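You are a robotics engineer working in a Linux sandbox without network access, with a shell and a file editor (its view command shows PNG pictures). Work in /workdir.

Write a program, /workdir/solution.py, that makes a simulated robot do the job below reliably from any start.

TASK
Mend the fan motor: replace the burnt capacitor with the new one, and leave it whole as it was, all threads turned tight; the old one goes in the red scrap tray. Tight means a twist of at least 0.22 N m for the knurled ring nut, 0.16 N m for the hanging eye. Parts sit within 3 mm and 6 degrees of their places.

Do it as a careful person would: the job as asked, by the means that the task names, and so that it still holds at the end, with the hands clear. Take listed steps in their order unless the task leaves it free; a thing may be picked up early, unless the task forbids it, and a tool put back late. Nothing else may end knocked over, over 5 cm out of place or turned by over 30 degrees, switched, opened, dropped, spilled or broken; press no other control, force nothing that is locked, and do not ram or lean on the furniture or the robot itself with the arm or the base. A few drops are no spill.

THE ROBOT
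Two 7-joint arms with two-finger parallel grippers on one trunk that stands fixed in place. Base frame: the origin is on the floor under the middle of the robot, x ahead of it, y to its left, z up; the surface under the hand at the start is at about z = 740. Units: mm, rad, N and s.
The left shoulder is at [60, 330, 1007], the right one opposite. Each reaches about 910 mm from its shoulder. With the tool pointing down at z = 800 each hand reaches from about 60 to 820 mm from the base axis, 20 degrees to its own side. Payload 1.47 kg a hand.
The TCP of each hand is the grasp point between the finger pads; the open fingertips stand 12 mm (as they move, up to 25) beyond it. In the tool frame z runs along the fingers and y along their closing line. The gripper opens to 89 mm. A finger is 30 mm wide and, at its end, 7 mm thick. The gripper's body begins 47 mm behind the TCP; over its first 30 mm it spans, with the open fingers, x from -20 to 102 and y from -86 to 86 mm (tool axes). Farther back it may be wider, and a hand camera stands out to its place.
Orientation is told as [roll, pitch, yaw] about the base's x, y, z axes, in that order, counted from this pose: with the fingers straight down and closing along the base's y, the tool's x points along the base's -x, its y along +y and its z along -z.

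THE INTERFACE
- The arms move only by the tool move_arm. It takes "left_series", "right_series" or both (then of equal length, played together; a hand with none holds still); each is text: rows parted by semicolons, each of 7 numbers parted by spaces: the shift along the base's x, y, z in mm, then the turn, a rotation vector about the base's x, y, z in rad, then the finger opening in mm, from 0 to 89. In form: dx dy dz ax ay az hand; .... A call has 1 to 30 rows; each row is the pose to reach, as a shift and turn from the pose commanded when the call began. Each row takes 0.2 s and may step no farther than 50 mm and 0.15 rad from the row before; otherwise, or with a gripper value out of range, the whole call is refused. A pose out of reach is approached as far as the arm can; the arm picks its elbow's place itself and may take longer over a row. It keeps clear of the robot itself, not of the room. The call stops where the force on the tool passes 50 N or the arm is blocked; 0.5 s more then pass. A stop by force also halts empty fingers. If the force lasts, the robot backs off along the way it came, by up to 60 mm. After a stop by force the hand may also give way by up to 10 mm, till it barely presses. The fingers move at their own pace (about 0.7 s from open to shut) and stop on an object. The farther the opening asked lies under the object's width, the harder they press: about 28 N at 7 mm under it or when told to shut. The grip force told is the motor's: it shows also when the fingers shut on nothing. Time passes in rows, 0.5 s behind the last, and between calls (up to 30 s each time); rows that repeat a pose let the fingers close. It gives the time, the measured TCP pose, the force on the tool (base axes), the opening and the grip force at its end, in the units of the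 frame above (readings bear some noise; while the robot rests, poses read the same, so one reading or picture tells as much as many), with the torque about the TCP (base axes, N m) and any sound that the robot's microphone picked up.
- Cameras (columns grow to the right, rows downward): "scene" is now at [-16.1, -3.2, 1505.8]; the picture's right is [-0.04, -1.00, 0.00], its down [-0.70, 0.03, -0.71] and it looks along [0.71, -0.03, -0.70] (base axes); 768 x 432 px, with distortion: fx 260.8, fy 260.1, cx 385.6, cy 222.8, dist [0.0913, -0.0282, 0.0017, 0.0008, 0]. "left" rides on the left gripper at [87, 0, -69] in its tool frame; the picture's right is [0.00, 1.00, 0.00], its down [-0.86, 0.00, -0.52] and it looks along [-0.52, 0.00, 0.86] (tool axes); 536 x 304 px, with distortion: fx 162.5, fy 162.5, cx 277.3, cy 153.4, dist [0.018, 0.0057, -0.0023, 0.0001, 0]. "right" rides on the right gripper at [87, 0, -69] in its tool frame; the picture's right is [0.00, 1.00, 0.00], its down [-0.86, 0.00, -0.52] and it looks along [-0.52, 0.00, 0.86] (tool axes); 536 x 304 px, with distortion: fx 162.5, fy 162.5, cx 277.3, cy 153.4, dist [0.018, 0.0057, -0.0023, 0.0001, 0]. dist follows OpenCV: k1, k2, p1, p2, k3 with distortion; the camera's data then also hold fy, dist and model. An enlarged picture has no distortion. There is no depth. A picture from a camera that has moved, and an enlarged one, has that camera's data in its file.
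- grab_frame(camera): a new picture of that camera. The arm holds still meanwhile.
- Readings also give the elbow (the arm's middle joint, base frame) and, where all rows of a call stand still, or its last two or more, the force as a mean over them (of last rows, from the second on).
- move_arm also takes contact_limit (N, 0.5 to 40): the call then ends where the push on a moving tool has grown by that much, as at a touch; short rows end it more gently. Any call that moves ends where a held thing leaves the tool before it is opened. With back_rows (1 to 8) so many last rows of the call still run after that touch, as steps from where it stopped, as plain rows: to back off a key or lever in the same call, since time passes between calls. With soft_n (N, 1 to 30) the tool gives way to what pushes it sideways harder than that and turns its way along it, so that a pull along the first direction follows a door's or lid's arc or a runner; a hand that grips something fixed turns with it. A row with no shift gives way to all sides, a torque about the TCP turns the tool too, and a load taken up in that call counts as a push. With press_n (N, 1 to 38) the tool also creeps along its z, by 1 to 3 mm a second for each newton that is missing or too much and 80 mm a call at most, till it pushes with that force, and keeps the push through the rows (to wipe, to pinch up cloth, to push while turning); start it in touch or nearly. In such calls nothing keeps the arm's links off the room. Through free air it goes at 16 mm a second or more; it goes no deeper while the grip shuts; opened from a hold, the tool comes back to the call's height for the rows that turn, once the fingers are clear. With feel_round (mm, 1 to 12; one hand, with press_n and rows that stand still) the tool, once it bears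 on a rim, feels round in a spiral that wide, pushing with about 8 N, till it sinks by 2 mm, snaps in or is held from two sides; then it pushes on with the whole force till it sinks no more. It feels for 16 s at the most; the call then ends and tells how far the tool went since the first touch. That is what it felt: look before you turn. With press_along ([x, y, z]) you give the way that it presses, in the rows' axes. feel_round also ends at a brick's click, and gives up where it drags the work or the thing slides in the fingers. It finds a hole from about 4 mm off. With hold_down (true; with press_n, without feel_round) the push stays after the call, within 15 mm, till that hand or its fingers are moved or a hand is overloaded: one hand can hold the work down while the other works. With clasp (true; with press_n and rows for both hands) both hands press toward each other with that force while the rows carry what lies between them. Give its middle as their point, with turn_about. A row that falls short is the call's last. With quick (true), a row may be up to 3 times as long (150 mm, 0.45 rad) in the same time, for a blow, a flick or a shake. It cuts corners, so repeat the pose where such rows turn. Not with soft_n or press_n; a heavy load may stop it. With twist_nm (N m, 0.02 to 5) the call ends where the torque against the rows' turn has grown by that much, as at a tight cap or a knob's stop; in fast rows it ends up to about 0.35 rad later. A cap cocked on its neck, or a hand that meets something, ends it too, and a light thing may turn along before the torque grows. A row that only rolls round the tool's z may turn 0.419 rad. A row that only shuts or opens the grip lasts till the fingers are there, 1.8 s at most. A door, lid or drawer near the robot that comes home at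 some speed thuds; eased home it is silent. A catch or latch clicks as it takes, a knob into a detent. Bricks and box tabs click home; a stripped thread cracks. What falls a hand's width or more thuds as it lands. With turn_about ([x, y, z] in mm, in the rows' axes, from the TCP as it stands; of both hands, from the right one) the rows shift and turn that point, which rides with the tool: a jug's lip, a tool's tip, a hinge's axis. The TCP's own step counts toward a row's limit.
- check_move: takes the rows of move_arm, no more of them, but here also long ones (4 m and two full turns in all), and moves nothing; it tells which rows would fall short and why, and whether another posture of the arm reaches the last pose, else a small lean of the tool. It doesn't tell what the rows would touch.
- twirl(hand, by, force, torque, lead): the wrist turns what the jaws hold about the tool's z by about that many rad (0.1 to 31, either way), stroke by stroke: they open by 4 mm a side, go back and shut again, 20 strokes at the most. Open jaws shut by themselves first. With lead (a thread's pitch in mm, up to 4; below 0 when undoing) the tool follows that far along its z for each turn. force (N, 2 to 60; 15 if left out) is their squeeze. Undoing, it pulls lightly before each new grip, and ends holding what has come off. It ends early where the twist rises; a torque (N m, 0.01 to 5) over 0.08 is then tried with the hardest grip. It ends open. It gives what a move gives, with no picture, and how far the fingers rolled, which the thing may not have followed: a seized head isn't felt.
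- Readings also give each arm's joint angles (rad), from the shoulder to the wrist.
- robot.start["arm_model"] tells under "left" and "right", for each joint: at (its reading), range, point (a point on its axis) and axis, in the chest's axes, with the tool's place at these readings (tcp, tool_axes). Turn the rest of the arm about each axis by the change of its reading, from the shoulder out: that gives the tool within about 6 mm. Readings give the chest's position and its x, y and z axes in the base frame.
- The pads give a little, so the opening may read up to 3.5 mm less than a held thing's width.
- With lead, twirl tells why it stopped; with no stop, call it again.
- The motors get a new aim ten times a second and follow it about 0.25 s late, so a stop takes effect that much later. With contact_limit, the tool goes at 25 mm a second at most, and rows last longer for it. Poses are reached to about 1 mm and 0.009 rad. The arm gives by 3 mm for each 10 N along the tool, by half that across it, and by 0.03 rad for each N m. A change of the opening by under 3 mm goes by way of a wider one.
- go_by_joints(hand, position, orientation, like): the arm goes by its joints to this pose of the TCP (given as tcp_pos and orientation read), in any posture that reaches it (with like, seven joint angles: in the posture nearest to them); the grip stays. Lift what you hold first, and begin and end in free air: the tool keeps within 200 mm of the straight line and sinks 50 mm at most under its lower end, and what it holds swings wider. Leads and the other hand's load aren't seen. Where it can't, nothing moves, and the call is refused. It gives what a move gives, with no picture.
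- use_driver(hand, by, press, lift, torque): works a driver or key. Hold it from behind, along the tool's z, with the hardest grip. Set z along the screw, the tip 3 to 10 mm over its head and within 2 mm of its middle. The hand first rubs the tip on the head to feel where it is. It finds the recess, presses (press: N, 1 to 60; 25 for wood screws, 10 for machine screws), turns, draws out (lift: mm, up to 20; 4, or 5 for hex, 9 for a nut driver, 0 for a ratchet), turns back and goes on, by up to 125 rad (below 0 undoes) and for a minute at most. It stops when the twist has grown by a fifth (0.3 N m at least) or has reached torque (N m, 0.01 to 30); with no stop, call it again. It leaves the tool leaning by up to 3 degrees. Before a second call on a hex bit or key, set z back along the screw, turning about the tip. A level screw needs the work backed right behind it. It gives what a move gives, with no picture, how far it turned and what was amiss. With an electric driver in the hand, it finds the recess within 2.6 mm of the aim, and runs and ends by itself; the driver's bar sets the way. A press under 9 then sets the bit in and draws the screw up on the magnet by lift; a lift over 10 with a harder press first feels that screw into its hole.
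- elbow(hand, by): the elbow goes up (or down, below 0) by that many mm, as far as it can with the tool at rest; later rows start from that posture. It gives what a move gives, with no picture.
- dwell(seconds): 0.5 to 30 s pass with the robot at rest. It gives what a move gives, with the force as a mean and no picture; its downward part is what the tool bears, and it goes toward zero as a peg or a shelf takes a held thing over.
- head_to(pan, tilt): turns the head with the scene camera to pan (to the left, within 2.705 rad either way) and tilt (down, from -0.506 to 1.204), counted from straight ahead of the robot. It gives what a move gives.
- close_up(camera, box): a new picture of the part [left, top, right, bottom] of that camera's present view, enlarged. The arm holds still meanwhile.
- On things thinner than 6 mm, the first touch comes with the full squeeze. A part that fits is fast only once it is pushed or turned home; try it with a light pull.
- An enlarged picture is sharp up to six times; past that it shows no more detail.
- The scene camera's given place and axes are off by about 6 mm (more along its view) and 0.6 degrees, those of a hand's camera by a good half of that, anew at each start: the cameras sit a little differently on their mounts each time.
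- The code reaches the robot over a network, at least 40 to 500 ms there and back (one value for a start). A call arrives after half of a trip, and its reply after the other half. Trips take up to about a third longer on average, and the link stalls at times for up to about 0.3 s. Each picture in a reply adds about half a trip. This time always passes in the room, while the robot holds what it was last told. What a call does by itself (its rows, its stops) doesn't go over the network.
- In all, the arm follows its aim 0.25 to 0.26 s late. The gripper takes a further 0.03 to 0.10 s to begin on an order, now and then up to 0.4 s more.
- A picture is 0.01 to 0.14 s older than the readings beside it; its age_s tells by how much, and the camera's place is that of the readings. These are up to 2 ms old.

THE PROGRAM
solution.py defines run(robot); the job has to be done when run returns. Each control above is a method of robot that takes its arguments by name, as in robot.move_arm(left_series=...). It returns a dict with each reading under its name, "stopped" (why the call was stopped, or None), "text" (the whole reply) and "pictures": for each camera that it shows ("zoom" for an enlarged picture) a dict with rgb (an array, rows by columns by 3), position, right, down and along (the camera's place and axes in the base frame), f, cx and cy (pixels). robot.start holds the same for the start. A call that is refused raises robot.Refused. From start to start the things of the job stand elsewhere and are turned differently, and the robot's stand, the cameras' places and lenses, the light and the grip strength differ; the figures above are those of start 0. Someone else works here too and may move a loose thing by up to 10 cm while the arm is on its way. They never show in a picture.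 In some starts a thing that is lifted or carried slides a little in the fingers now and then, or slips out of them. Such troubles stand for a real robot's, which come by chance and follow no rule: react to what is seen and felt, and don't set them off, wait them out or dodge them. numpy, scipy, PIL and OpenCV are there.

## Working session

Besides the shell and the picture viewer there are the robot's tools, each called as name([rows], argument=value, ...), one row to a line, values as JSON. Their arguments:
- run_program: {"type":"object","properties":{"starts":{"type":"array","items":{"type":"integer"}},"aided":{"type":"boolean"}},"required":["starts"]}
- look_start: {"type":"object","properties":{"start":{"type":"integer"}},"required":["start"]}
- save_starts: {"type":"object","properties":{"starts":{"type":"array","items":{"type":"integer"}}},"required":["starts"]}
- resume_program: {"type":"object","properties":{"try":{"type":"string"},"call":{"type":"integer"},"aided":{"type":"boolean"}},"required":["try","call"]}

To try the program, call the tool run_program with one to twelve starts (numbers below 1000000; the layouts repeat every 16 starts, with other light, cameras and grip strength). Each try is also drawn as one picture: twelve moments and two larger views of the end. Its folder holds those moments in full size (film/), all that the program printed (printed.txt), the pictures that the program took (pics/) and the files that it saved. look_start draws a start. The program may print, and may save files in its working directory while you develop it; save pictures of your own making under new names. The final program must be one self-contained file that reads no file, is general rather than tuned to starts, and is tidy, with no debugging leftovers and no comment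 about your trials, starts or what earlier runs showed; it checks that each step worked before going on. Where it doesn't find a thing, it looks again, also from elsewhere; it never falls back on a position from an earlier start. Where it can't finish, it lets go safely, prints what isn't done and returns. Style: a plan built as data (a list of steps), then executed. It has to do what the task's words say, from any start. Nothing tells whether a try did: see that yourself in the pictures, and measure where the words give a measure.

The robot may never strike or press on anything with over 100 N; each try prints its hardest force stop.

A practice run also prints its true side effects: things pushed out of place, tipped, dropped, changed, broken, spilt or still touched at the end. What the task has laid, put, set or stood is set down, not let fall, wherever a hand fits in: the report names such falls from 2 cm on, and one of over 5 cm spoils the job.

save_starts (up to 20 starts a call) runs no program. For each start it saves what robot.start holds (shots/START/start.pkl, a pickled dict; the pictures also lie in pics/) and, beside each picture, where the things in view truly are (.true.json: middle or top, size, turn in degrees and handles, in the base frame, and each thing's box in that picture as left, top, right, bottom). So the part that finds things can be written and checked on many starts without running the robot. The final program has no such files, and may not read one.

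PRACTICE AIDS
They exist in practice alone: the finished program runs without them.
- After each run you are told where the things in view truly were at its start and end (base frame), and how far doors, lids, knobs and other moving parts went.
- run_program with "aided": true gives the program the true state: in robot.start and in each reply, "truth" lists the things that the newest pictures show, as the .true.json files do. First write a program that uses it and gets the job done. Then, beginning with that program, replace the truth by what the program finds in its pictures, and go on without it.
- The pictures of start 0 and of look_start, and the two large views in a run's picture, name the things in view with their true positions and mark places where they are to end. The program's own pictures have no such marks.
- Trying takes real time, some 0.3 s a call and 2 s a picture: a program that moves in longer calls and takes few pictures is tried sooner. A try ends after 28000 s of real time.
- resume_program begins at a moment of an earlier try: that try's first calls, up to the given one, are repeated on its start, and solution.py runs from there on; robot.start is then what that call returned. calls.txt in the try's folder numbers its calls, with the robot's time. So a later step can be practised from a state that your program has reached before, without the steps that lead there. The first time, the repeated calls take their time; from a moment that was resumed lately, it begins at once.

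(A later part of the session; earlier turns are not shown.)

run_program(starts=[1,3,5,7,8,9,10,11,12,13,14,15], aided=true)

```text
start 1: the program ran to its end; ended at 1207 s after 660 calls; force stops 0; side effects: none; picture: runs/034_start1/film.png
truly, at the start (base frame, mm): canopy middle [600.0, 150.0, 840.0], turned -90.0 degrees; new capacitor middle [496.0, -126.0, 754.0], turned -133.0 degrees; knurled ring nut middle [600.0, 150.0, 884.0], turned -90.0 degrees; hanging eye middle [600.0, 150.0, 920.0], turned -90.0 degrees; fan scrap tray top [642.0, -92.0, 744.0], turned 92.0 degrees
truly, at the end (base frame, mm): canopy middle [601.0, 151.0, 840.0], turned 66.0 degrees; new capacitor middle [569.0, 150.0, 820.0], turned -90.0 degrees; knurled ring nut middle [600.0, 150.0, 884.0], turned -147.0 degrees; hanging eye middle [600.0, 150.0, 920.0], turned 93.0 degrees; burnt capacitor middle [642.0, -94.0, 758.0], turned -88.0 degrees; fan scrap tray top [642.0, -92.0, 744.0], turned 92.0 degrees
[145] Trouble: the ring nut slipped out of the fingers.
[196] Trouble: the clip slipped out of the fingers.
[234] Trouble: the burnt capacitor slipped out of the fingers.
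[280] Trouble: the new capacitor slipped out of the fingers.
[317] Trouble: the new capacitor slipped out of the fingers.
[347] Trouble: the new capacitor slipped out of the fingers.
[434] Trouble: the canopy slipped out of the fingers.
[660] The fan motor is mended.

start 3: the program ran to its end; ended at 1140 s after 614 calls; force stops 0; side effects: none; picture: runs/034_start3/film.png
truly, at the start (base frame, mm): canopy middle [700.0, 100.0, 840.0], turned -90.0 degrees; new capacitor middle [590.0, -130.0, 754.0], turned -142.0 degrees; knurled ring nut middle [700.0, 100.0, 884.0], turned -90.0 degrees; hanging eye middle [700.0, 100.0, 920.0], turned -90.0 degrees; fan scrap tray top [730.0, -260.0, 744.0], turned -90.0 degrees
truly, at the end (base frame, mm): canopy middle [701.0, 99.0, 840.0], turned -91.0 degrees; new capacitor middle [669.0, 100.0, 820.0], turned -90.0 degrees; knurled ring nut middle [700.0, 100.0, 884.0], turned -168.0 degrees; hanging eye middle [700.0, 100.0, 920.0], turned 94.0 degrees; burnt capacitor middle [735.0, -258.0, 753.0], turned -179.0 degrees; fan scrap tray top [730.0, -260.0, 744.0], turned -90.0 degrees
[196] Trouble: the burnt capacitor slipped out of the fingers.
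[255] Trouble: the new capacitor slipped out of the fingers.
[336] Trouble: the clip slipped out of the fingers.
[444] Trouble: the ring nut slipped out of the fingers.
[614] The fan motor is mended.

start 5: the program ran to its end; ended at 1222 s after 649 calls; force stops 1, the hardest at 50 N; side effects: none; picture: runs/034_start5/film.png
truly, at the start (base frame, mm): canopy middle [600.0, 200.0, 840.0], turned -90.0 degrees; new capacitor middle [480.0, 43.0, 754.0], turned 42.0 degrees; knurled ring nut middle [600.0, 200.0, 884.0], turned -90.0 degrees; hanging eye middle [600.0, 200.0, 920.0], turned -90.0 degrees; fan scrap tray top [630.0, -160.0, 744.0], turned -90.0 degrees
truly, at the end (base frame, mm): canopy middle [601.0, 200.0, 840.0], turned 4.0 degrees; new capacitor middle [569.0, 200.0, 820.0], turned -90.0 degrees; knurled ring nut middle [600.0, 200.0, 884.0], turned -122.0 degrees; hanging eye middle [482.0, 274.0, 751.0], turned -12.0 degrees; burnt capacitor middle [633.0, -159.0, 753.0], turned 91.0 degrees; fan scrap tray top [630.0, -160.0, 744.0], turned -90.0 degrees
[94] Trouble: the hanging eye slipped out of the fingers.
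[195] Trouble: the canopy slipped out of the fingers.
[260] Trouble: the clip slipped out of the fingers.
[281] Trouble: the clip slipped out of the fingers.
[303] Trouble: the burnt capacitor slipped out of the fingers.
[417] Trouble: the canopy slipped out of the fingers.
[464] Trouble: the ring nut slipped out of the fingers.
[579] Trouble: the fingers missed the hanging eye.
[602] Trouble: the fingers missed the hanging eye.
[624] Trouble: the fingers missed the hanging eye.
[633] Trouble: the fingers cannot get at the hanging eye.
[639] Trouble: the fingers cannot get at the hanging eye.
[644] Trouble: the fingers cannot get at the hanging eye.
[648] Trouble: the fingers cannot get at the hanging eye.
[649] Not done: screw on the hanging eye and tighten it.

start 7: the program ran to its end; ended at 1194 s after 644 calls; force stops 0; side effects: none; picture: runs/034_start7/film.png
truly, at the start (base frame, mm): canopy middle [600.0, 200.0, 840.0], turned -90.0 degrees; new capacitor middle [390.0, 156.0, 754.0], turned -159.0 degrees; knurled ring nut middle [600.0, 200.0, 884.0], turned -90.0 degrees; hanging eye middle [600.0, 200.0, 920.0], turned -90.0 degrees; fan scrap tray top [630.0, -160.0, 744.0], turned -90.0 degrees
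truly, at the end (base frame, mm): canopy middle [600.0, 200.0, 840.0], turned 100.0 degrees; new capacitor middle [569.0, 200.0, 820.0], turned -90.0 degrees; knurled ring nut middle [600.0, 200.0, 884.0], turned 179.0 degrees; hanging eye middle [600.0, 200.0, 920.0], turned -89.0 degrees; burnt capacitor middle [635.0, -157.0, 758.0], turned -91.0 degrees; fan scrap tray top [630.0, -160.0, 744.0], turned -90.0 degrees
[89] Trouble: the hanging eye slipped out of the fingers.
[173] Trouble: the canopy slipped out of the fingers.
[235] Trouble: the clip slipped out of the fingers.
[255] Trouble: the burnt capacitor slipped out of the fingers.
[313] Trouble: the new capacitor slipped out of the fingers.
[333] Trouble: the new capacitor slipped out of the fingers.
[644] The fan motor is mended.

start 8: the program ran to its end; ended at 1261 s after 716 calls; force stops 0; side effects: none; picture: runs/034_start8/film.png
truly, at the start (base frame, mm): canopy middle [600.0, 150.0, 840.0], turned -90.0 degrees; new capacitor middle [675.0, -12.0, 754.0], turned -18.0 degrees; knurled ring nut middle [600.0, 150.0, 884.0], turned -90.0 degrees; hanging eye middle [600.0, 150.0, 920.0], turned -90.0 degrees; fan scrap tray top [630.0, -210.0, 744.0], turned -90.0 degrees
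truly, at the end (base frame, mm): canopy middle [601.0, 150.0, 840.0], turned -103.0 degrees; new capacitor middle [569.0, 150.0, 820.0], turned -90.0 degrees; knurled ring nut middle [600.0, 150.0, 884.0], turned -55.0 degrees; hanging eye middle [600.0, 150.0, 920.0], turned 96.0 degrees; burnt capacitor middle [628.0, -211.0, 758.0], turned -90.0 degrees; fan scrap tray top [630.0, -210.0, 744.0], turned -90.0 degrees
[197] Trouble: the clip slipped out of the fingers.
[315] Trouble: the canopy slipped out of the fingers.
[367] Trouble: the ring nut slipped out of the fingers.
[502] Trouble: the ring nut did not go home.
[626] Trouble: the hanging eye slipped out of the fingers.
[716] The fan motor is mended.

start 9: the program ran to its end; ended at 1164 s after 652 calls; force stops 0; side effects: none; picture: runs/034_start9/film.png
truly, at the start (base frame, mm): canopy middle [650.0, 200.0, 840.0], turned -90.0 degrees; new capacitor middle [703.0, -18.0, 754.0], turned -9.0 degrees; knurled ring nut middle [650.0, 200.0, 884.0], turned -90.0 degrees; hanging eye middle [650.0, 200.0, 920.0], turned -90.0 degrees; fan scrap tray top [680.0, -160.0, 744.0], turned -90.0 degrees
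truly, at the end (base frame, mm): canopy middle [651.0, 200.0, 840.0], turned -40.0 degrees; new capacitor middle [619.0, 200.0, 820.0], turned -89.0 degrees; knurled ring nut middle [650.0, 200.0, 884.0], turned 2.0 degrees; hanging eye middle [650.0, 200.0, 920.0], turned -87.0 degrees; burnt capacitor middle [674.0, -167.0, 753.0], turned -90.0 degrees; fan scrap tray top [680.0, -160.0, 744.0], turned -90.0 degrees
[94] Trouble: the hanging eye slipped out of the fingers.
[164] Trouble: the ring nut slipped out of the fingers.
[187] Trouble: the canopy slipped out of the fingers.
[240] Trouble: the burnt capacitor slipped out of the fingers.
[285] Trouble: the new capacitor slipped out of the fingers.
[334] Trouble: the clip slipped out of the fingers.
[446] Trouble: the ring nut slipped out of the fingers.
[652] The fan motor is mended.

start 10: the program ran to its end; ended at 1338 s after 745 calls; force stops 0; side effects: none; picture: runs/034_start10/film.png
truly, at the start (base frame, mm): canopy middle [700.0, 300.0, 840.0], turned -90.0 degrees; new capacitor middle [583.0, 229.0, 754.0], turned -73.0 degrees; knurled ring nut middle [700.0, 300.0, 884.0], turned -90.0 degrees; hanging eye middle [700.0, 300.0, 920.0], turned -90.0 degrees; fan scrap tray top [569.0, 72.0, 744.0], turned 140.0 degrees
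truly, at the end (base frame, mm): canopy middle [700.0, 301.0, 840.0], turned 92.0 degrees; new capacitor middle [669.0, 300.0, 820.0], turned -90.0 degrees; knurled ring nut middle [700.0, 300.0, 884.0], turned 103.0 degrees; hanging eye middle [700.0, 300.0, 920.0], turned 94.0 degrees; burnt capacitor middle [567.0, 75.0, 758.0], turned -40.0 degrees; fan scrap tray top [569.0, 72.0, 744.0], turned 140.0 degrees
[93] Trouble: the hanging eye slipped out of the fingers.
[187] Trouble: the ring nut slipped out of the fingers.
[218] Trouble: the canopy slipped out of the fingers.
[514] Trouble: the ring nut did not go home.
[745] The fan motor is mended.

start 11: the program ran to its end; ended at 1280 s after 605 calls; force stops 0; side effects: fan canopy is still touched; picture: runs/034_start11/film.png
truly, at the start (base frame, mm): canopy middle [600.0, 250.0, 840.0], turned -90.0 degrees; new capacitor middle [464.0, 359.0, 754.0], turned 61.0 degrees; knurled ring nut middle [600.0, 250.0, 884.0], turned -90.0 degrees; hanging eye middle [600.0, 250.0, 920.0], turned -90.0 degrees; fan scrap tray top [630.0, -110.0, 744.0], turned -90.0 degrees
truly, at the end (base frame, mm): canopy middle [12.0, -12.0, 781.0], turned 14.0 degrees; new capacitor middle [464.0, 359.0, 754.0], turned 61.0 degrees; retaining clip middle [569.0, 250.0, 822.0], turned -90.0 degrees; knurled ring nut middle [472.0, 241.0, 746.0], turned 85.0 degrees; hanging eye middle [574.0, 396.0, 749.0], turned -80.0 degrees; burnt capacitor middle [569.0, 250.0, 820.0], turned -90.0 degrees; fan scrap tray top [630.0, -110.0, 744.0], turned -90.0 degrees
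[89] Trouble: the hanging eye slipped out of the fingers.
[152] Trouble: the ring nut slipped out of the fingers.
[176] Trouble: the canopy slipped out of the fingers.
[245] Trouble: the canopy is nowhere to be seen.
[316] Trouble: the canopy is nowhere to be seen.
[387] Trouble: the canopy is nowhere to be seen.
[460] Trouble: the canopy is nowhere to be seen.
[533] Trouble: the canopy is nowhere to be seen.
[604] Trouble: the canopy is nowhere to be seen.
[605] Not done: lift off the canopy; find the socket; pull off the clip; lay the burnt capacitor in the scrap tray; plug in the new capacitor; push on the clip; put on the canopy; screw on the ring nut and tighten it; screw on the hanging eye and tighten it.

start 12: the program ran to its end; ended at 1711 s after 771 calls; force stops 0; side effects: none; picture: runs/034_start12/film.png
truly, at the start (base frame, mm): canopy middle [700.0, 150.0, 840.0], turned -90.0 degrees; new capacitor middle [720.0, -40.0, 754.0], turned 133.0 degrees; knurled ring nut middle [700.0, 150.0, 884.0], turned -90.0 degrees; hanging eye middle [700.0, 150.0, 920.0], turned -90.0 degrees; fan scrap tray top [730.0, -210.0, 744.0], turned -90.0 degrees
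truly, at the end (base frame, mm): canopy middle [701.0, 150.0, 840.0], turned -86.0 degrees; new capacitor middle [669.0, 150.0, 820.0], turned -90.0 degrees; knurled ring nut middle [700.0, 150.0, 884.0], turned -34.0 degrees; hanging eye middle [517.0, 153.0, 766.0], turned 123.0 degrees; burnt capacitor middle [741.0, -213.0, 758.0], turned -90.0 degrees; fan scrap tray top [730.0, -210.0, 744.0], turned -90.0 degrees
[158] Trouble: the ring nut slipped out of the fingers.
[182] Trouble: the canopy slipped out of the fingers.
[231] Trouble: the clip slipped out of the fingers.
[266] Trouble: the burnt capacitor slipped out of the fingers.
[328] Trouble: the new capacitor slipped out of the fingers.
[548] Trouble: the ring nut did not go home.
[669] Trouble: the hanging eye slipped out of the fingers.
[721] Trouble: the left arm cannot rise.
[725] Trouble: the left arm cannot rise.
[729] Trouble: the left arm cannot rise.
[733] Trouble: the left arm cannot rise.
[741] Trouble: the left arm cannot rise.
[745] Trouble: the left arm cannot rise.
[749] Trouble: the left arm cannot rise.
[753] Trouble: the left arm cannot rise.
[757] Trouble: the left arm cannot rise.
[761] Trouble: the left arm cannot rise.
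[765] Trouble: the left hand did not get to its goal.
[771] Not done: screw on the hanging eye and tighten it.

start 13: the program ran to its end; ended at 910 s after 523 calls; force stops 0; side effects: none; picture: runs/034_start13/film.png
truly, at the start (base frame, mm): canopy middle [650.0, 100.0, 840.0], turned -90.0 degrees; new capacitor middle [486.0, -32.0, 754.0], turned -58.0 degrees; knurled ring nut middle [650.0, 100.0, 884.0], turned -90.0 degrees; hanging eye middle [650.0, 100.0, 920.0], turned -90.0 degrees; fan scrap tray top [680.0, -260.0, 744.0], turned -90.0 degrees
truly, at the end (base frame, mm): canopy middle [651.0, 100.0, 840.0], turned -89.0 degrees; new capacitor middle [619.0, 100.0, 820.0], turned -90.0 degrees; knurled ring nut middle [650.0, 100.0, 884.0], turned 164.0 degrees; hanging eye middle [650.0, 100.0, 920.0], turned 95.0 degrees; burnt capacitor middle [703.0, -222.0, 753.0], turned -162.0 degrees; fan scrap tray top [683.0, -258.0, 744.0], turned -92.0 degrees
[167] Trouble: the canopy slipped out of the fingers.
[229] Trouble: the burnt capacitor slipped out of the fingers.
[258] Trouble: the new capacitor slipped out of the fingers.
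[523] The fan motor is mended.

start 14: the program ran to its end; ended at 631 s after 286 calls; force stops 0; side effects: burnt capacitor was dropped, not set down; picture: runs/034_start14/film.png
truly, at the start (base frame, mm): canopy middle [650.0, 200.0, 840.0], turned -90.0 degrees; new capacitor middle [749.0, 51.0, 754.0], turned -28.0 degrees; knurled ring nut middle [650.0, 200.0, 884.0], turned -90.0 degrees; hanging eye middle [650.0, 200.0, 920.0], turned -90.0 degrees; fan scrap tray top [680.0, -160.0, 744.0], turned -90.0 degrees
truly, at the end (base frame, mm): canopy middle [405.0, 297.0, 778.0], turned -90.0 degrees; new capacitor middle [749.0, 51.0, 754.0], turned -28.0 degrees; retaining clip middle [532.0, 255.0, 753.0], turned 145.0 degrees; knurled ring nut middle [597.0, 7.0, 746.0], turned 61.0 degrees; hanging eye middle [501.0, 177.0, 748.0], turned -99.0 degrees; burnt capacitor middle [529.0, 177.0, 760.0], turned -133.0 degrees; fan scrap tray top [680.0, -160.0, 744.0], turned -90.0 degrees
[90] Trouble: the hanging eye slipped out of the fingers.
[191] Trouble: the clip slipped out of the fingers.
[216] Trouble: the burnt capacitor slipped out of the fingers.
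[260] Trouble: the fingers cannot get at the burnt capacitor.
[265] Trouble: the fingers cannot get at the burnt capacitor.
[270] Trouble: the fingers cannot get at the burnt capacitor.
[275] Trouble: the fingers cannot get at the burnt capacitor.
[280] Trouble: the fingers cannot get at the burnt capacitor.
[285] Trouble: the fingers cannot get at the burnt capacitor.
[286] Not done: lay the burnt capacitor in the scrap tray; plug in the new capacitor; push on the clip; put on the canopy; screw on the ring nut and tighten it; screw on the hanging eye and tighten it.

start 15: the program ran to its end; ended at 1373 s after 664 calls; force stops 0; side effects: none; picture: runs/034_start15/film.png
truly, at the start (base frame, mm): canopy middle [650.0, 150.0, 840.0], turned -90.0 degrees; new capacitor middle [711.0, -26.0, 754.0], turned -177.0 degrees; knurled ring nut middle [650.0, 150.0, 884.0], turned -90.0 degrees; hanging eye middle [650.0, 150.0, 920.0], turned -90.0 degrees; fan scrap tray top [611.0, -168.0, 744.0], turned -179.0 degrees
truly, at the end (base frame, mm): canopy middle [651.0, 150.0, 840.0], turned -90.0 degrees; new capacitor middle [619.0, 150.0, 820.0], turned -90.0 degrees; knurled ring nut middle [650.0, 150.0, 884.0], turned -165.0 degrees; hanging eye middle [650.0, 150.0, 920.0], turned -88.0 degrees; burnt capacitor middle [628.0, -158.0, 753.0], turned 180.0 degrees; fan scrap tray top [613.0, -169.0, 744.0], turned -179.0 degrees
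[92] Trouble: the hanging eye slipped out of the fingers.
[157] Trouble: the ring nut slipped out of the fingers.
[174] Trouble: the canopy slipped out of the fingers.
[241] Trouble: the burnt capacitor slipped out of the fingers.
[270] Trouble: the fingers met something at the burnt capacitor.
[326] Trouble: the new capacitor slipped out of the fingers.
[375] Trouble: the clip slipped out of the fingers.
[391] Trouble: the right arm cannot rise.
[664] The fan motor is mended.
```

```bash
cd /workdir && python3 dev/digest.py runs/034_start5 runs/034_start12 runs/034_start14 runs/034_start15 runs/034_start11 | cut -c1-220
```

```text
== 034_start5
   93 INJECT hanging eye at [447. 200. 812.]
   259 INJECT clip at [561. 280. 887.]
   302 INJECT burnt capacitor at [372.  40. 765.]
   331 FIT scrap tray 1 views [641.6,-153.7,740.3] tilt 0 score 2.29 o 0.82 f 0.70 GOOD ERR [11.6,6.3,0.3] yaw 0
   416 INJECT canopy at [385. 255. 803.]
   463 INJECT ring nut at [487. 159. 862.]
   579 Trouble: the fingers missed the hanging eye.
   612 FIT hanging eye 1 views [477.3,238.8,754.4] tilt 102 score 0.64 o 0.56 f 0.64 BAD ERR [3.6,-2.3,-0.9] yaw -2 true tilt 94 at [481.0,265.0,750.0]
   623 FORCE 623 t=1162.9 l [1: 0 0 0 0 0 0 0] p=[466.7, 261.1, 782.0] o=
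   624 Trouble: the fingers missed the hanging eye.
   633 Trouble: the fingers cannot get at the hanging eye.
   649 Not done: screw on the hanging eye and tighten it.
== 034_start12
   157 INJECT ring nut at [680. 216. 904.]
   168 FIT ring nut 2 views [633.6,388.3,740.1] tilt 0 score 1.84 o 0.76 f 0.82 GOOD ERR [-0.4,-0.7,0.1] yaw -7 true tilt 180 at [634.0,389.0,746.0]
   181 INJECT canopy at [508. 278. 792.]
   187 FIT canopy 2 views [553.2,253.2,740.1] tilt 0 score 0.51 o 0.26 f 0.88 BAD ERR [8.2,3.2,-6.9] yaw 3 true tilt 7 at [545.0,250.0,785.0]
   193 FIT canopy 2 views [550.6,256.5,740.1] tilt 0 score 0.83 o 0.29 f 0.95 BAD ERR [5.6,6.5,-6.9] yaw 5 true tilt 7 at [545.0,250.0,785.0]
   215 FIT canopy 2 views [542.1,248.7,740.1] tilt 0 score 1.03 o 0.43 f 0.96 GOOD ERR [-2.9,-1.3,-6.9] yaw -7 true tilt 7 at [545.0,250.0,785.0]
   230 INJECT clip at [451. 173. 858.]
   265 INJECT burnt capacitor at [595. -44. 798.]
   327 INJECT new capacitor at [564. -40. 765.]
   334 FIT new capacitor 2 views [576.8,-49.7,749.1] tilt 90 score 2.30 o 0.78 f 0.97 GOOD ERR [-0.8,-0.1,0.1] yaw 179 true tilt 90 at [564.0,-53.0,749.0]
   410 FIT canopy 2 views [543.3,253.2,740.1] tilt 0 score 0.99 o 0.42 f 0.96 BAD ERR [-1.7,3.2,-6.9] yaw 7 true tilt 7 at [545.0,250.0,785.0]
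   415 FIT canopy 2 views [541.9,252.1,740.1] tilt 0 score 0.97 o 0.42 f 0.93 GOOD ERR [-3.1,2.1,-6.9] yaw -4 true tilt 7 at [545.0,250.0,785.0]
   447 FIT ring nut 2 views [634.0,388.2,740.1] tilt 0 score 2.02 o 0.84 f 0.83 GOOD ERR [-0.0,-0.8,0.1] yaw -5 true tilt 180 at [634.0,389.0,746.0]
   548 Trouble: the ring nut did not go home.
   552 FIT ring nut 2 views [645.3,343.8,740.1] tilt 0 score 1.07 o 0.68 f 0.63 GOOD 
   668 INJECT hanging eye at [564. 152. 824.]
   721 Trouble: the left arm cannot rise.
   765 Trouble: the left hand did not get to its goal.
   771 Not done: screw on the hanging eye and tighten it.
== 034_start14
   89 INJECT hanging eye at [560. 199. 873.]
   190 INJECT clip at [535. 135. 819.]
   202 FIT clip 2 views [541.3,273.5,746.2] tilt 90 score 0.92 o 0.54 f 0.67 GOOD ERR [2.1,4.2,-6.8] yaw 8 true tilt 90 at [532.0,255.0,753.0]
   215 INJECT burnt capacitor at [591. 183. 892.]
   220 FIT burnt capacitor 2 views [540.2,165.9,762.2] tilt 90 score 1.65 o 0.40 f 0.96 BAD ERR [1.1,-1.3,2.2] yaw -1 true tilt 93 at [529.0,177.0,760.0]
   231 FIT burnt capacitor 2 views [541.9,167.2,762.2] tilt 90 score 1.45 o 0.35 f 0.94 BAD ERR [2.1,-0.8,2.2] yaw 3 true tilt 93 at [529.0,177.0,760.0]
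   260 Trouble: the fingers cannot get at the burnt capacitor.
   286 Not done: lay the burnt capacitor in the scrap tray; plug in the new capacitor; push on the clip; put 
== 034_start15
   91 INJECT hanging eye at [498. 151. 811.]
   156 INJECT ring nut at [628. 344. 765.]
   173 INJECT canopy at [574. 188. 928.]
   240 INJECT burnt capacitor at [ 588. -113.  817.]
   270 Trouble: the fingers met something at the burnt capacitor.
   303 FIT scrap tray 1 views [627.5,-163.5,740.0] tilt 0 score 0.81 o 0.59 f 0.54 GOOD ERR [14.5,5.5,-0.0] yaw -1
   325 INJECT new capacitor at [542. -49. 764.]
   374 INJECT clip at [601. 137. 844.]
   391 Trouble: the right arm cannot rise.
   664 The fan motor is mended.
== 034_start11
   88 INJECT hanging eye at [624. 427. 792.]
   151 INJECT ring nut at [497. 249. 878.]
   175 INJECT canopy at [545. 243. 925.]
   245 Trouble: the canopy is nowhere to be seen.
   605 Not done: lift off the canopy; find the socket; pull off the clip; lay the burnt capacitor in the scra
```

View /workdir/runs/034_start5/film.png

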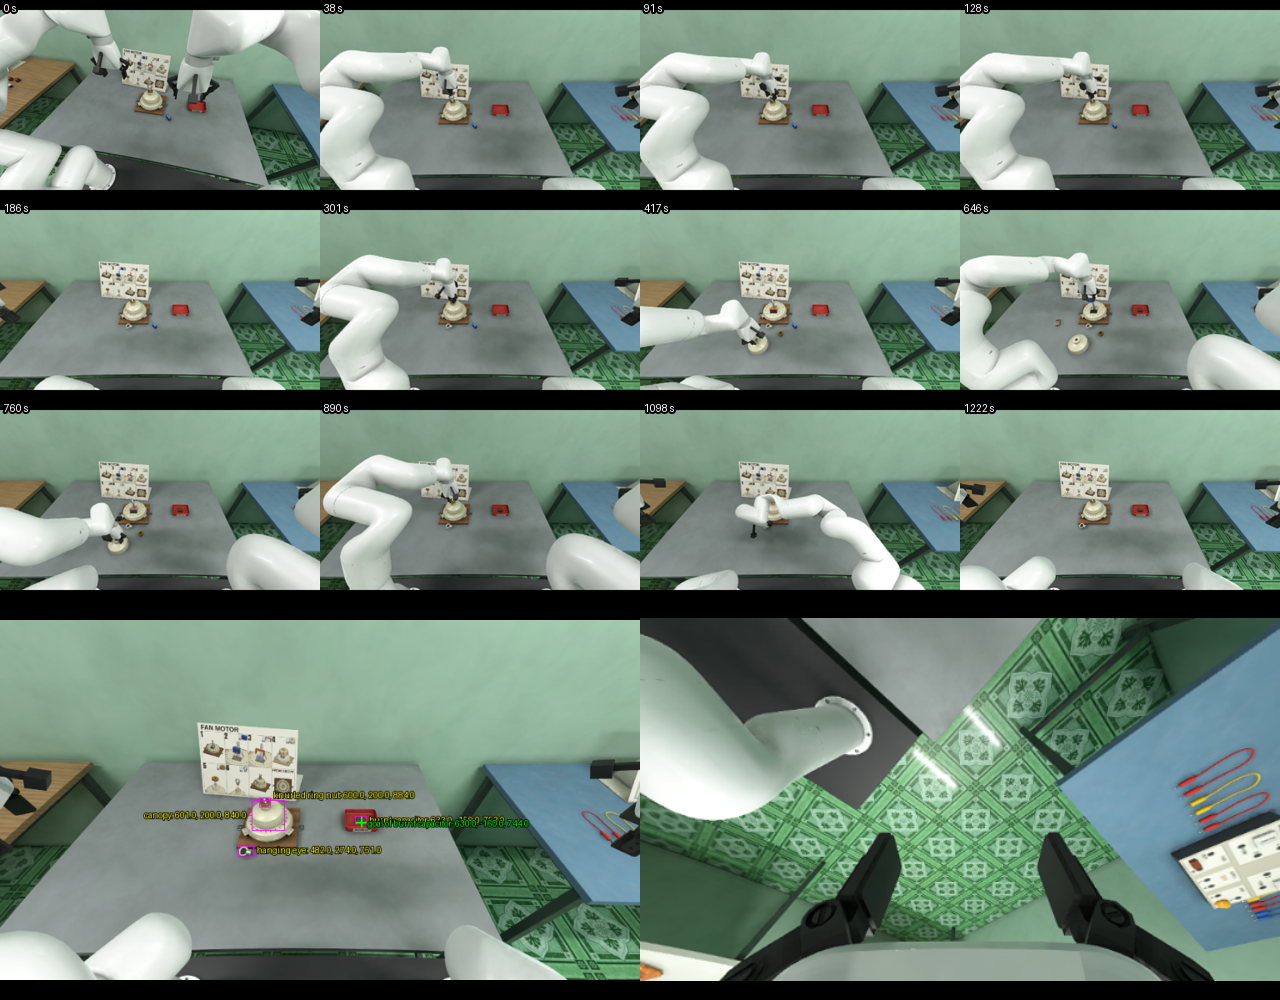

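```bash
cd /workdir && cat dev/short.py; python3 dev/short.py runs/034_start5/log.txt 565 649 | cut -c1-230 | grep -v "^[0-9]* close_up" | head -120
```

```text
import sys,re
# compact view of a log: short.py file from to
f=sys.argv[1]; a=int(sys.argv[2]) if len(sys.argv)>2 else 0; b=int(sys.argv[3]) if len(sys.argv)>3 else 10**9
n=0
for l in open(f):
    m=re.match(r'(\d+) ',l)
    if m: n=int(m.group(1))
    if a<=n<=b:
        l=l.rstrip().replace(', ',',').replace("'",'').replace('contact_limit','cl').replace('changed by as much as was asked','cl')
        l=re.sub(r' o=\[([^,]*),([^,]*),([^\]]*)\]',lambda m:' yaw=%.2f'%float(m.group(3))+('' if abs(float(m.group(1)))+abs(float(m.group(2)))<0.02 else ' tilt=%s,%s'%(m.group(1),m.group(2))),l)
        l=re.sub(r' T=\[[^,]*,[^,]*,([^\]]*)\]',r' Tz=\1',l)
        l=re.sub(r'F=\[([^\]]*)\]',lambda m:'F='+','.join('%.0f'%float(v) for v in m.group(1).split(',')),l)
        print(l[:260])
565 t=1016.8 l [2: -9.12 -3.93 -21.8 0.0343 0.0468 -0.218 89] p=[465.5,163.5,867.0] yaw=1.36 tilt=0.0,-0.253 F=0,0,-0 Tz=-0.04 op=88.7 j=[-0.85,0.56,1.47,2.19,-0.86,1.2,-0.68] j7=-0.68
567 t=1020.3 l [14: 10.7 65.2 -39 -0.151 0.238 -1.59 89] p=[476.5,228.3,828.2] yaw=-0.23 F=0,-1,-0 Tz=-0.03 op=88.7 j=[-1.18,1.04,1.58,2.28,-1.14,1.23,-2.35] j7=-2.35
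   # FIT hanging eye 2 views [474.1,203.5,754.4] tilt 102 levels [740.0] score 0.82 o 0.62 f 0.71 GOOD ERR [1.8,-1.8,0.1] yaw -8 true tilt 98 at [480.0,229.0,749.0] cpu 3.1
   # PICK hanging eye right tool [8.4,19.5,21.4] lean 0.40 width 51 tipping 0.00
569 t=1027.8 l [17: 0 0 322 0 0 0 89] p=[476.0,229.6,1150.0] yaw=-0.23 F=0,0,-0 Tz=0.02 op=88.7 j=[-1.15,0.75,2.06,1.61,-0.68,1.87,-2.56] j7=-2.56
570 t=1030.8 l go_by_joints[1: ]{hand: left,position: [270.0,540.0,1150.0],orientation: [0.0,0.0,1.9269908169872414],like: [-0.7853981633974483,-0.6,0.0,2.0,0.0,1.7,-2.0]} p=[270.4,539.8,1150.5] yaw=1.93 F=-0,0,0 Tz=-0.02 op=88.7 
571 t=1031.6 l [1: -0.4 0.2 -0.5 0.0026 -0.0012 -0 89] p=[269.4,539.7,1149.4] yaw=1.93 F=-0,-1,1 Tz=-0.01 op=88.7 j=[-0.73,-0.56,-0.04,2.02,-0.02,1.68,-1.98] j7=-1.98
572 t=1032.4 r [1: 0 0 -0.4 0 0 0 87] p=[270.8,-540.6,1150.1] yaw=2.47 F=-1,-0,0 Tz=0.02 op=88.7 j=[1.78,0.61,-2.78,2.01,0.2,1.71,-0.36] j7=-0.36
573 t=1037.7 r go_by_joints[1: ]{hand: right,position: [270.0,-540.0,1150.0],orientation: [0.0,0.0,2.714194490192345],like: [-0.7853981633974483,-0.6,0.0,2.0,0.0,1.7,-0.3580000000000001]} p=[270.0,-540.4,1150.1] yaw=2.72 F=-0,-0,-
574 t=1042.2 r [20: 153 578 -248 -0.387 -0.0117 2.42 87] p=[423.6,36.5,902.1] yaw=-1.15 tilt=0.221,-0.204 F=0,0,0 Tz=0.0 op=88.7 j=[-0.04,0.28,0.98,2.06,-0.66,0.93,-0.69] j7=-0.69
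575 t=1044.0 r [6: 45.1 174 -74.6 -0.262 -0.0055 0.688 87] p=[469.0,211.6,827.4] yaw=-0.41 tilt=0.03,-0.391 F=0,0,0 Tz=0.01 op=88.7 j=[0.57,0.97,0.77,1.25,-1.09,1.25,-1.22] j7=-1.22
576 t=1044.8 r [1: 4.76 18.2 -24.3 -0.0291 0.0014 0.0817 87] p=[472.9,229.9,801.8] yaw=-0.31 tilt=-0.002,-0.396 F=0,0,-1 Tz=0.0 op=88.7 j=[0.64,1.07,0.74,1.14,-1.12,1.25,-1.31] j7=-1.31
577 t=1046.8 r [7: 0.859 -0.059 -32.8 0.0005 -0.0044 -0.0019 87]{cl: 8} p=[473.6,229.6,769.7] yaw=-0.31 tilt=-0.002,-0.398 F=-0,-1,-1 Tz=-0.02 op=88.7 j=[0.65,1.11,0.72,1.14,-1.14,1.2,-1.29] j7=-1.29
578 t=1048.5 r [1: 0 0 0 0 0 0 0] p=[474.7,230.0,773.1] yaw=-0.32 tilt=0.012,-0.407 F=0,1,5 Tz=-0.1 op=26.1 j=[0.64,1.1,0.71,1.16,-1.14,1.19,-1.27] j7=-1.27
579 t=1050.0 r [1: 0 0 0 0 0 0 87] p=[474.6,229.6,772.7] yaw=-0.32 tilt=0.012,-0.407 F=0,0,0 Tz=0.01 op=87.0 j=[0.64,1.1,0.71,1.16,-1.14,1.19,-1.27] j7=-1.27
   # PRINT Trouble: the fingers missed the hanging eye.
580 t=1051.0 r [2: 0 0 78.4 0 0 0 87] p=[472.8,230.3,847.9] yaw=-0.32 tilt=0.003,-0.402 F=-0,0,-0 Tz=0.03 op=87.0 j=[0.64,1.0,0.75,1.13,-1.06,1.3,-1.35] j7=-1.35
581 t=1056.3 r [20: -203 -770 302 0.507 0.0469 -2.3 87] p=[270.8,-539.7,1150.7] yaw=-2.65 F=-0,0,0 Tz=0.0 op=87.0 j=[-0.63,-0.56,-0.1,2.02,-0.05,1.68,-1.21] j7=-1.21
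582 t=1059.5 l [12: 244 -300 -253 0.0041 -0.0018 1.6 89] p=[513.6,241.6,894.7] yaw=-2.76 F=0,0,0 Tz=0.04 op=88.7 j=[-0.98,0.19,1.21,2.17,-0.22,0.92,0.74] j7=0.74
584 t=1062.6 l [12: -20.3 -45.9 1.36 -0.0102 -0.0065 -1.6 89] p=[493.2,193.8,897.6] yaw=1.93 F=-0,-0,1 Tz=-0.01 op=88.7 j=[-1.14,0.41,1.53,2.2,-0.5,0.98,-0.54] j7=-0.54
   # FIT hanging eye 2 views [470.8,224.0,754.4] tilt 102 levels [740.0,753.0] score 1.05 o 0.68 f 0.73 GOOD ERR [-0.2,-0.8,1.1] yaw 0 true tilt 102 at [477.0,249.0,748.0] cpu 3.8
586 t=1070.0 l [14: -28.9 49.1 -43.3 -0.135 -0.297 1.59 89] p=[464.3,242.7,854.4] yaw=-2.76 tilt=0.007,0.302 F=-0,1,-0 Tz=0.04 op=88.7 j=[-1.88,0.22,2.11,2.59,-0.75,0.53,1.23] j7=1.23
588 t=1073.7 l [15: 0 0 296 0 0 0 89] p=[464.1,243.3,1150.7] yaw=-2.76 tilt=0.007,0.302 F=1,0,1 Tz=0.01 op=88.7 j=[-1.92,0.53,2.5,1.95,-0.56,1.46,1.03] j7=1.03
589 t=1077.3 l go_by_joints[1: ]{hand: left,position: [270.0,540.0,1150.0],orientation: [0.0,0.0,-1.122194490192345],like: [-0.7853981633974483,-0.6,0.0,2.0,0.0,1.7,1.234]} p=[269.7,539.6,1149.9] yaw=-1.13 F=0,1,-1 Tz=0.01 op=88.7
590 t=1081.8 l [20: 156 -214 -227 0.0123 -0.303 -2.47 89] p=[425.8,325.4,922.4] yaw=2.69 tilt=0.155,0.169 F=-0,-0,1 Tz=0.0 op=88.7 j=[0.04,-0.35,-0.13,2.55,0.23,0.88,-0.7] j7=-0.69
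591 t=1083.6 l [6: 46.1 -64.5 -68.1 0.0044 -0.204 -0.724 89] p=[471.5,261.2,854.6] yaw=1.93 tilt=0.002,0.3 F=-0,0,0 Tz=0.02 op=88.7 j=[0.24,-0.06,-0.17,2.5,0.46,0.62,-1.51] j7=-1.51
   # FIT hanging eye 2 views [470.7,224.0,754.4] tilt 102 levels [740.0,753.0] score 1.28 o 0.69 f 0.74 GOOD ERR [0.0,-0.9,1.1] yaw -1 true tilt 102 at [477.0,249.0,748.0] cpu 4.0
593 t=1090.7 l [11: -202 279 295 0.251 0.169 0.486 89] p=[269.0,540.0,1151.0] yaw=2.41 F=0,0,-1 Tz=0.0 op=88.7 j=[-0.22,-0.62,-0.36,2.02,-0.2,1.71,-1.27] j7=-1.27
594 t=1095.5 r [20: 184 794 -326 -0.318 -0.035 2.38 89] p=[453.4,254.9,824.3] yaw=-0.26 tilt=-0.002,-0.243 F=-0,0,0 Tz=0.0 op=87.0 j=[0.69,1.08,0.72,1.0,-0.92,1.28,-1.49] j7=-1.49
   # FIT hanging eye 1 views [468.4,222.8,754.4] tilt 102 levels [740.0,753.0] score 1.11 o 0.66 f 0.77 GOOD ERR [-2.4,-2.1,1.1] yaw -0 true tilt 102 at [477.0,249.0,748.0] cpu 1.5
   # PICK hanging eye right tool [8.4,19.5,21.4] lean 0.40 width 51 tipping 0.00
596 t=1098.3 r [2: 13 -5.89 -21.2 -0.0377 -0.152 0.0115 87] p=[468.3,248.0,804.2] yaw=-0.25 tilt=0.005,-0.403 F=-0,1,-1 Tz=-0.03 op=87.0 j=[0.72,1.06,0.64,1.1,-1.04,1.2,-1.39] j7=-1.39
597 t=1099.8 r [1: -1.51 0.804 -0.856 -0.003 0.0032 -0.0024 87] p=[466.8,248.8,803.0] yaw=-0.25 tilt=-0.005,-0.406 F=1,-0,-0 Tz=0.0 op=87.0 j=[0.73,1.07,0.64,1.08,-1.04,1.21,-1.39] j7=-1.39
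598 t=1102.5 r [7: -0.39 0.205 -34 0.0059 0.0047 0.0039 87]{cl: 8} p=[466.4,248.4,767.8] yaw=-0.25 tilt=0.002,-0.403 F=0,0,0 Tz=0.01 op=87.0 j=[0.71,1.12,0.65,1.1,-1.1,1.17,-1.35] j7=-1.35
599 t=1104.0 r [1: 0.0084 0.484 0.995 -0.0008 0.0027 -0.0031 87] p=[465.4,248.6,769.2] yaw=-0.24 tilt=0.0,-0.395 F=-0,0,-1 Tz=0.02 op=87.0 j=[0.71,1.12,0.66,1.09,-1.09,1.17,-1.36] j7=-1.36
600 t=1104.9 r [1: 0.808 0.324 -0.125 -0.001 -0.0039 -0.0041 87] p=[466.9,248.7,769.5] yaw=-0.25 tilt=0.0,-0.395 F=-0,0,-0 Tz=0.02 op=87.0 j=[0.71,1.13,0.66,1.08,-1.09,1.18,-1.36] j7=-1.36
601 t=1106.2 r [1: 0 0 0 0 0 0 0] p=[464.3,251.8,777.2] yaw=-0.26 tilt=0.01,-0.398 F=-5,-3,10 Tz=0.06 op=17.9 j=[0.72,1.11,0.66,1.09,-1.09,1.18,-1.35] j7=-1.35
602 t=1108.0 r [1: 0 0 0 0 0 0 87] p=[464.4,251.4,777.0] yaw=-0.26 tilt=0.009,-0.397 F=-1,0,-0 Tz=0.01 op=86.8 j=[0.72,1.11,0.66,1.09,-1.08,1.18,-1.35] j7=-1.35
   # PRINT Trouble: the fingers missed the hanging eye.
603 t=1109.0 r [2: 0 0 73.9 0 0 0 87] p=[466.4,248.7,842.8] yaw=-0.25 tilt=0.0,-0.398 F=0,1,-1 Tz=0.02 op=86.8 j=[0.71,1.02,0.69,1.07,-1.02,1.27,-1.42] j7=-1.42
604 t=1109.8 r [1: -2 2.7 8.09 0.0083 -0.0011 -0.0025 87] p=[465.0,251.1,851.0] yaw=-0.26 tilt=0.009,-0.396 F=1,1,0 Tz=-0.03 op=86.8 j=[0.71,1.01,0.69,1.07,-1.02,1.28,-1.42] j7=-1.42
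605 t=1114.3 r [20: -195 -791 299 0.492 0.0889 -2.28 87] p=[270.3,-539.8,1150.8] yaw=-2.58 F=-0,-1,0 Tz=0.0 op=86.8 j=[-0.53,-0.57,-0.16,2.02,-0.09,1.69,-1.24] j7=-1.24
606 t=1117.3 l [12: 227 -268 -255 -0.0039 0.0076 1.6 89] p=[497.9,270.7,895.3] yaw=-2.27 F=0,-1,-0 Tz=0.02 op=88.7 j=[-0.27,0.0,0.4,2.26,0.0,0.89,1.0] j7=1.00
608 t=1120.4 l [12: 1.55 -46.3 0.759 -0.002 -0.0035 -1.6 89] p=[499.6,226.3,895.6] yaw=2.41 F=-0,-1,1 Tz=-0.01 op=88.7 j=[-0.21,0.04,0.44,2.22,-0.02,0.89,-0.49] j7=-0.49
   # FIT hanging eye 2 views [474.2,238.8,754.4] tilt 102 levels [740.0,753.0] score 0.69 o 0.52 f 0.69 GOOD ERR [-1.8,-1.7,-0.9] yaw 4 true tilt 94 at [481.0,265.0,750.0] cpu 5.7
610 t=1129.2 l [11: -230 314 254 0.0047 -0.0032 1.03 89] p=[269.2,540.1,1150.3] yaw=-2.84 F=-1,1,2 Tz=-0.02 op=88.7 j=[-0.65,-0.56,-0.09,2.02,-0.04,1.68,-0.43] j7=-0.43
611 t=1134.0 r [20: 186 808 -326 -0.312 -0.0576 2.36 89] p=[454.1,268.0,825.2] yaw=-0.20 tilt=0.002,-0.246 F=-0,-0,-0 Tz=0.0 op=86.8 j=[0.75,1.1,0.67,0.93,-0.87,1.27,-1.57] j7=-1.57
   # FIT hanging eye 1 views [477.3,238.8,754.4] tilt 102 levels [740.0,753.0] score 0.64 o 0.56 f 0.64 BAD ERR [3.6,-2.3,-0.9] yaw -2 true tilt 94 at [481.0,265.0,750.0] cpu 1.5
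613 t=1137.2 r [1: 0 0 23.8 0 0 0 89] p=[456.6,267.5,848.8] yaw=-0.20 tilt=0.004,-0.249 F=-0,0,-0 Tz=-0.01 op=86.8 j=[0.75,1.08,0.67,0.9,-0.86,1.3,-1.59] j7=-1.59
614 t=1142.5 r [20: -187 -808 301 0.29 0.0916 -2.14 89] p=[268.7,-539.3,1150.7] yaw=-2.36 F=1,-1,0 Tz=0.01 op=86.8 j=[-0.57,-0.57,-0.14,2.02,-0.07,1.69,-1.48] j7=-1.48
615 t=1145.6 l [12: 219 -309 -254 0.0038 -0.0046 -1.6 89] p=[488.5,229.5,896.1] yaw=1.84 F=0,-1,-0 Tz=0.0 op=88.7 j=[-0.09,-0.01,0.32,2.27,0.0,0.87,-1.08] j7=-1.08
617 t=1148.6 l [12: 22.8 43.5 -0.0413 -0.0033 0.0056 1.6 89] p=[511.6,274.0,896.5] yaw=-2.83 F=-1,-1,0 Tz=-0.01 op=88.7 j=[-0.12,0.04,0.24,2.21,-0.02,0.89,0.44] j7=0.44
   # FIT hanging eye 2 views [474.4,239.7,754.1] tilt 96 levels [740.0,753.0] score 0.91 o 0.60 f 0.72 GOOD ERR [-1.3,-0.5,1.3] yaw 60 true tilt 94 at [481.0,265.0,750.0] cpu 4.2
   # PICK hanging eye left tool [7.2,20.4,23.4] lean 0.60 width 51 tipping 0.00
619 t=1154.2 l [2: -10.6 -1.83 -8.81 -0.0224 -0.148 -0.13 73] p=[500.5,272.3,887.0] yaw=-2.96 tilt=0.056,0.136 F=-0,0,0 Tz=0.0 op=72.9 j=[-0.12,-0.07,0.24,2.4,0.04,0.66,0.27] j7=0.27
620 t=1157.5 l [7: -31.1 -5.62 -78.7 0.046 -0.467 -0.366 73] p=[469.9,267.4,809.1] yaw=2.92 tilt=-0.002,0.602 F=-1,0,0 Tz=-0.02 op=72.9 j=[1.02,0.2,-1.06,2.84,-0.63,-0.49,0.47] j7=0.47
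621 t=1159.7 l [8: -0.507 -0.725 -38.8 -0.0012 0.0023 0.0037 73]{cl: 8} p=[469.2,265.7,770.4] yaw=2.92 tilt=-0.002,0.602 F=-1,0,-0 Tz=0.04 op=72.9 j=[0.87,0.45,-0.89,2.8,-0.62,-0.7,0.56] j7=0.56
622 t=1160.5 l [1: 0.154 0.78 -0.0971 -0.0009 0.0018 0.0045 73] p=[469.1,266.7,770.1] yaw=2.93 tilt=-0.001,0.602 F=1,0,1 Tz=0.0 op=72.9 j=[0.88,0.45,-0.89,2.8,-0.61,-0.7,0.56] j7=0.56
623 t=1162.9 l [1: 0 0 0 0 0 0 0] p=[466.7,261.1,782.0] yaw=2.93 tilt=-0.005,0.602 F=-2,-1,4 Tz=0.04 op=20.4 j=[0.94,0.37,-0.93,2.83,-0.58,-0.63,0.53] j7=0.53 STOP row 1 passed its limit at 50 N (the readings
624 t=1164.1 l [1: 0 0 0 0 0 0 73] p=[466.2,261.5,782.0] yaw=2.93 tilt=-0.005,0.601 F=-1,0,0 Tz=-0.02 op=72.4 j=[0.94,0.37,-0.93,2.83,-0.59,-0.63,0.52] j7=0.53
   # PRINT Trouble: the fingers missed the hanging eye.
625 t=1165.5 l [2: 0 0 74.2 0 0 0 89] p=[465.9,261.5,856.2] yaw=2.93 tilt=0.0,0.602 F=-0,1,-0 Tz=-0.03 op=88.8 j=[0.89,-0.17,-0.56,2.86,0.71,-0.23,-0.63] j7=-0.63
626 t=1169.3 l [16: 17.3 20.7 14.2 -0.373 0.556 1.54 89] p=[482.8,282.6,869.9] yaw=-1.75 F=-0,0,0 Tz=-0.01 op=88.8 j=[-0.6,-0.01,0.71,2.36,0.01,0.79,1.49] j7=1.49
628 t=1172.4 l [12: 29.7 -25.3 26.2 0.0028 0.0019 -1.6 89] p=[512.7,257.0,897.0] yaw=2.93 F=-0,-0,2 Tz=-0.01 op=88.8 j=[-0.54,0.06,0.71,2.2,-0.05,0.9,-0.01] j7=-0.01
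   # FIT hanging eye 2 views [481.7,246.7,754.4] tilt 102 levels [740.0,753.0] score 0.67 o 0.49 f 0.69 GOOD ERR [-0.2,-2.3,-1.9] yaw 12 true tilt 92 at [482.0,274.0,751.0] cpu 3.5
630 t=1179.2 l [12: -31.4 28.3 -42.7 -0.248 -0.204 -1.33 89] p=[481.9,285.3,853.5] yaw=1.59 tilt=0.0,0.298 F=0,0,0 Tz=0.02 op=88.8 j=[-0.65,0.04,0.64,2.38,0.4,0.77,-1.86] j7=-1.85
632 t=1182.6 l [14: -18.1 -13.4 0.16 0.237 -0.232 -1.59 89] p=[463.4,272.2,853.7] yaw=-0.01 F=0,-0,0 Tz=0.02 op=88.8 j=[-0.52,-0.04,0.67,2.43,0.04,0.74,-3.04] j7=-3.04
   # FIT hanging eye 2 views [475.2,251.6,754.4] tilt 102 levels [740.0,753.0] score 0.98 o 0.63 f 0.73 GOOD ERR [2.6,0.7,-1.9] yaw -10 true tilt 92 at [482.0,274.0,751.0] cpu 3.4
   # PRINT Trouble: the fingers cannot get at the hanging eye.
634 t=1188.6 l [8: 14.2 -20.2 39.2 0.0046 -0.0003 1.04 89] p=[477.0,251.8,893.3] yaw=1.04 F=0,0,-1 Tz=0.01 op=88.8 j=[-0.51,-0.07,0.69,2.33,0.05,0.87,-1.96] j7=-1.96
635 t=1190.2 l [5: 8.21 -10.7 2.76 -0.0042 0 0.556 89] p=[486.1,240.8,896.1] yaw=1.59 F=-1,0,-0 Tz=-0.01 op=88.8 j=[-0.51,-0.03,0.71,2.28,0.03,0.88,-1.36] j7=-1.36
637 t=1192.1 l [5: -7.32 12.8 -3.31 0.0008 -0.001 -0.601 89] p=[478.1,254.1,892.2] yaw=0.99 F=-0,-0,-1 Tz=-0.01 op=88.8 j=[-0.48,-0.06,0.65,2.33,0.05,0.87,-2.02] j7=-2.02
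638 t=1194.2 l [8: -11.5 20.9 -21.8 0.0015 -0.0028 -0.995 89] p=[466.9,274.8,870.9] yaw=-0.00 F=0,1,-1 Tz=-0.03 op=88.8 j=[-0.43,-0.07,0.56,2.4,0.05,0.79,-3.05] j7=-3.05
   # FIT hanging eye 2 views [475.1,251.2,754.4] tilt 102 levels [740.0,753.0] score 0.79 o 0.56 f 0.73 GOOD ERR [2.4,0.3,-1.9] yaw -10 true tilt 92 at [482.0,274.0,751.0] cpu 3.5
   # PRINT Trouble: the fingers cannot get at the hanging eye.
640 t=1201.0 l [12: 18.2 -34.1 25.2 -0.0008 0.0008 1.6 89] p=[485.2,240.1,895.5] yaw=1.60 F=-1,0,0 Tz=0.01 op=88.8 j=[-0.41,-0.03,0.61,2.29,0.02,0.88,-1.35] j7=-1.35
642 t=1202.7 l [5: -7.07 12.9 -2.67 -0.0008 0.001 -0.601 89] p=[477.8,253.4,893.5] yaw=1.00 F=0,0,-0 Tz=0.02 op=88.8 j=[-0.39,-0.06,0.56,2.33,0.04,0.87,-2.0] j7=-2.00
643 t=1204.9 l [8: -11.5 21.2 -23.1 -0.001 0.0018 -1 89] p=[466.9,274.0,869.9] yaw=-0.01 F=-0,2,1 Tz=-0.01 op=88.8 j=[-0.35,-0.06,0.48,2.4,0.04,0.79,-3.05] j7=-3.05
   # FIT hanging eye 2 views [475.3,251.1,754.4] tilt 102 levels [740.0,753.0] score 0.79 o 0.57 f 0.74 GOOD ERR [2.7,0.2,-1.9] yaw -10 true tilt 92 at [482.0,274.0,751.0] cpu 3.6
   # PRINT Trouble: the fingers cannot get at the hanging eye.
645 t=1211.8 l [12: 18.4 -33.4 26.2 0.0032 0 1.6 89] p=[485.0,241.8,896.8] yaw=1.59 F=1,1,1 Tz=0.02 op=88.8 j=[-0.32,-0.03,0.53,2.29,0.02,0.88,-1.36] j7=-1.36
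647 t=1214.8 l [12: -18.4 32.7 -26.4 -0 -0 -1.6 89] p=[466.5,273.8,869.7] yaw=-0.01 F=0,0,-1 Tz=-0.02 op=88.8 j=[-0.28,-0.06,0.41,2.4,0.03,0.8,-3.04] j7=-3.04
   # FIT hanging eye 2 views [475.1,251.2,754.4] tilt 102 levels [740.0,753.0] score 0.80 o 0.58 f 0.73 GOOD ERR [2.4,0.3,-1.9] yaw -10 true tilt 92 at [482.0,274.0,751.0] cpu 3.3
   # PRINT Trouble: the fingers cannot get at the hanging eye.
   # ===== rest
649 t=1221.9 l [14: -196 266 280 0.0038 -0.0027 1.94 89] p=[270.2,541.1,1151.2] yaw=1.93 F=-0,-0,0 Tz=0.04 op=88.8 j=[-0.9,-0.56,0.08,2.02,0.04,1.68,-2.04] j7=-2.04
   # PRINT Not done: screw on the hanging eye and tighten it.
```

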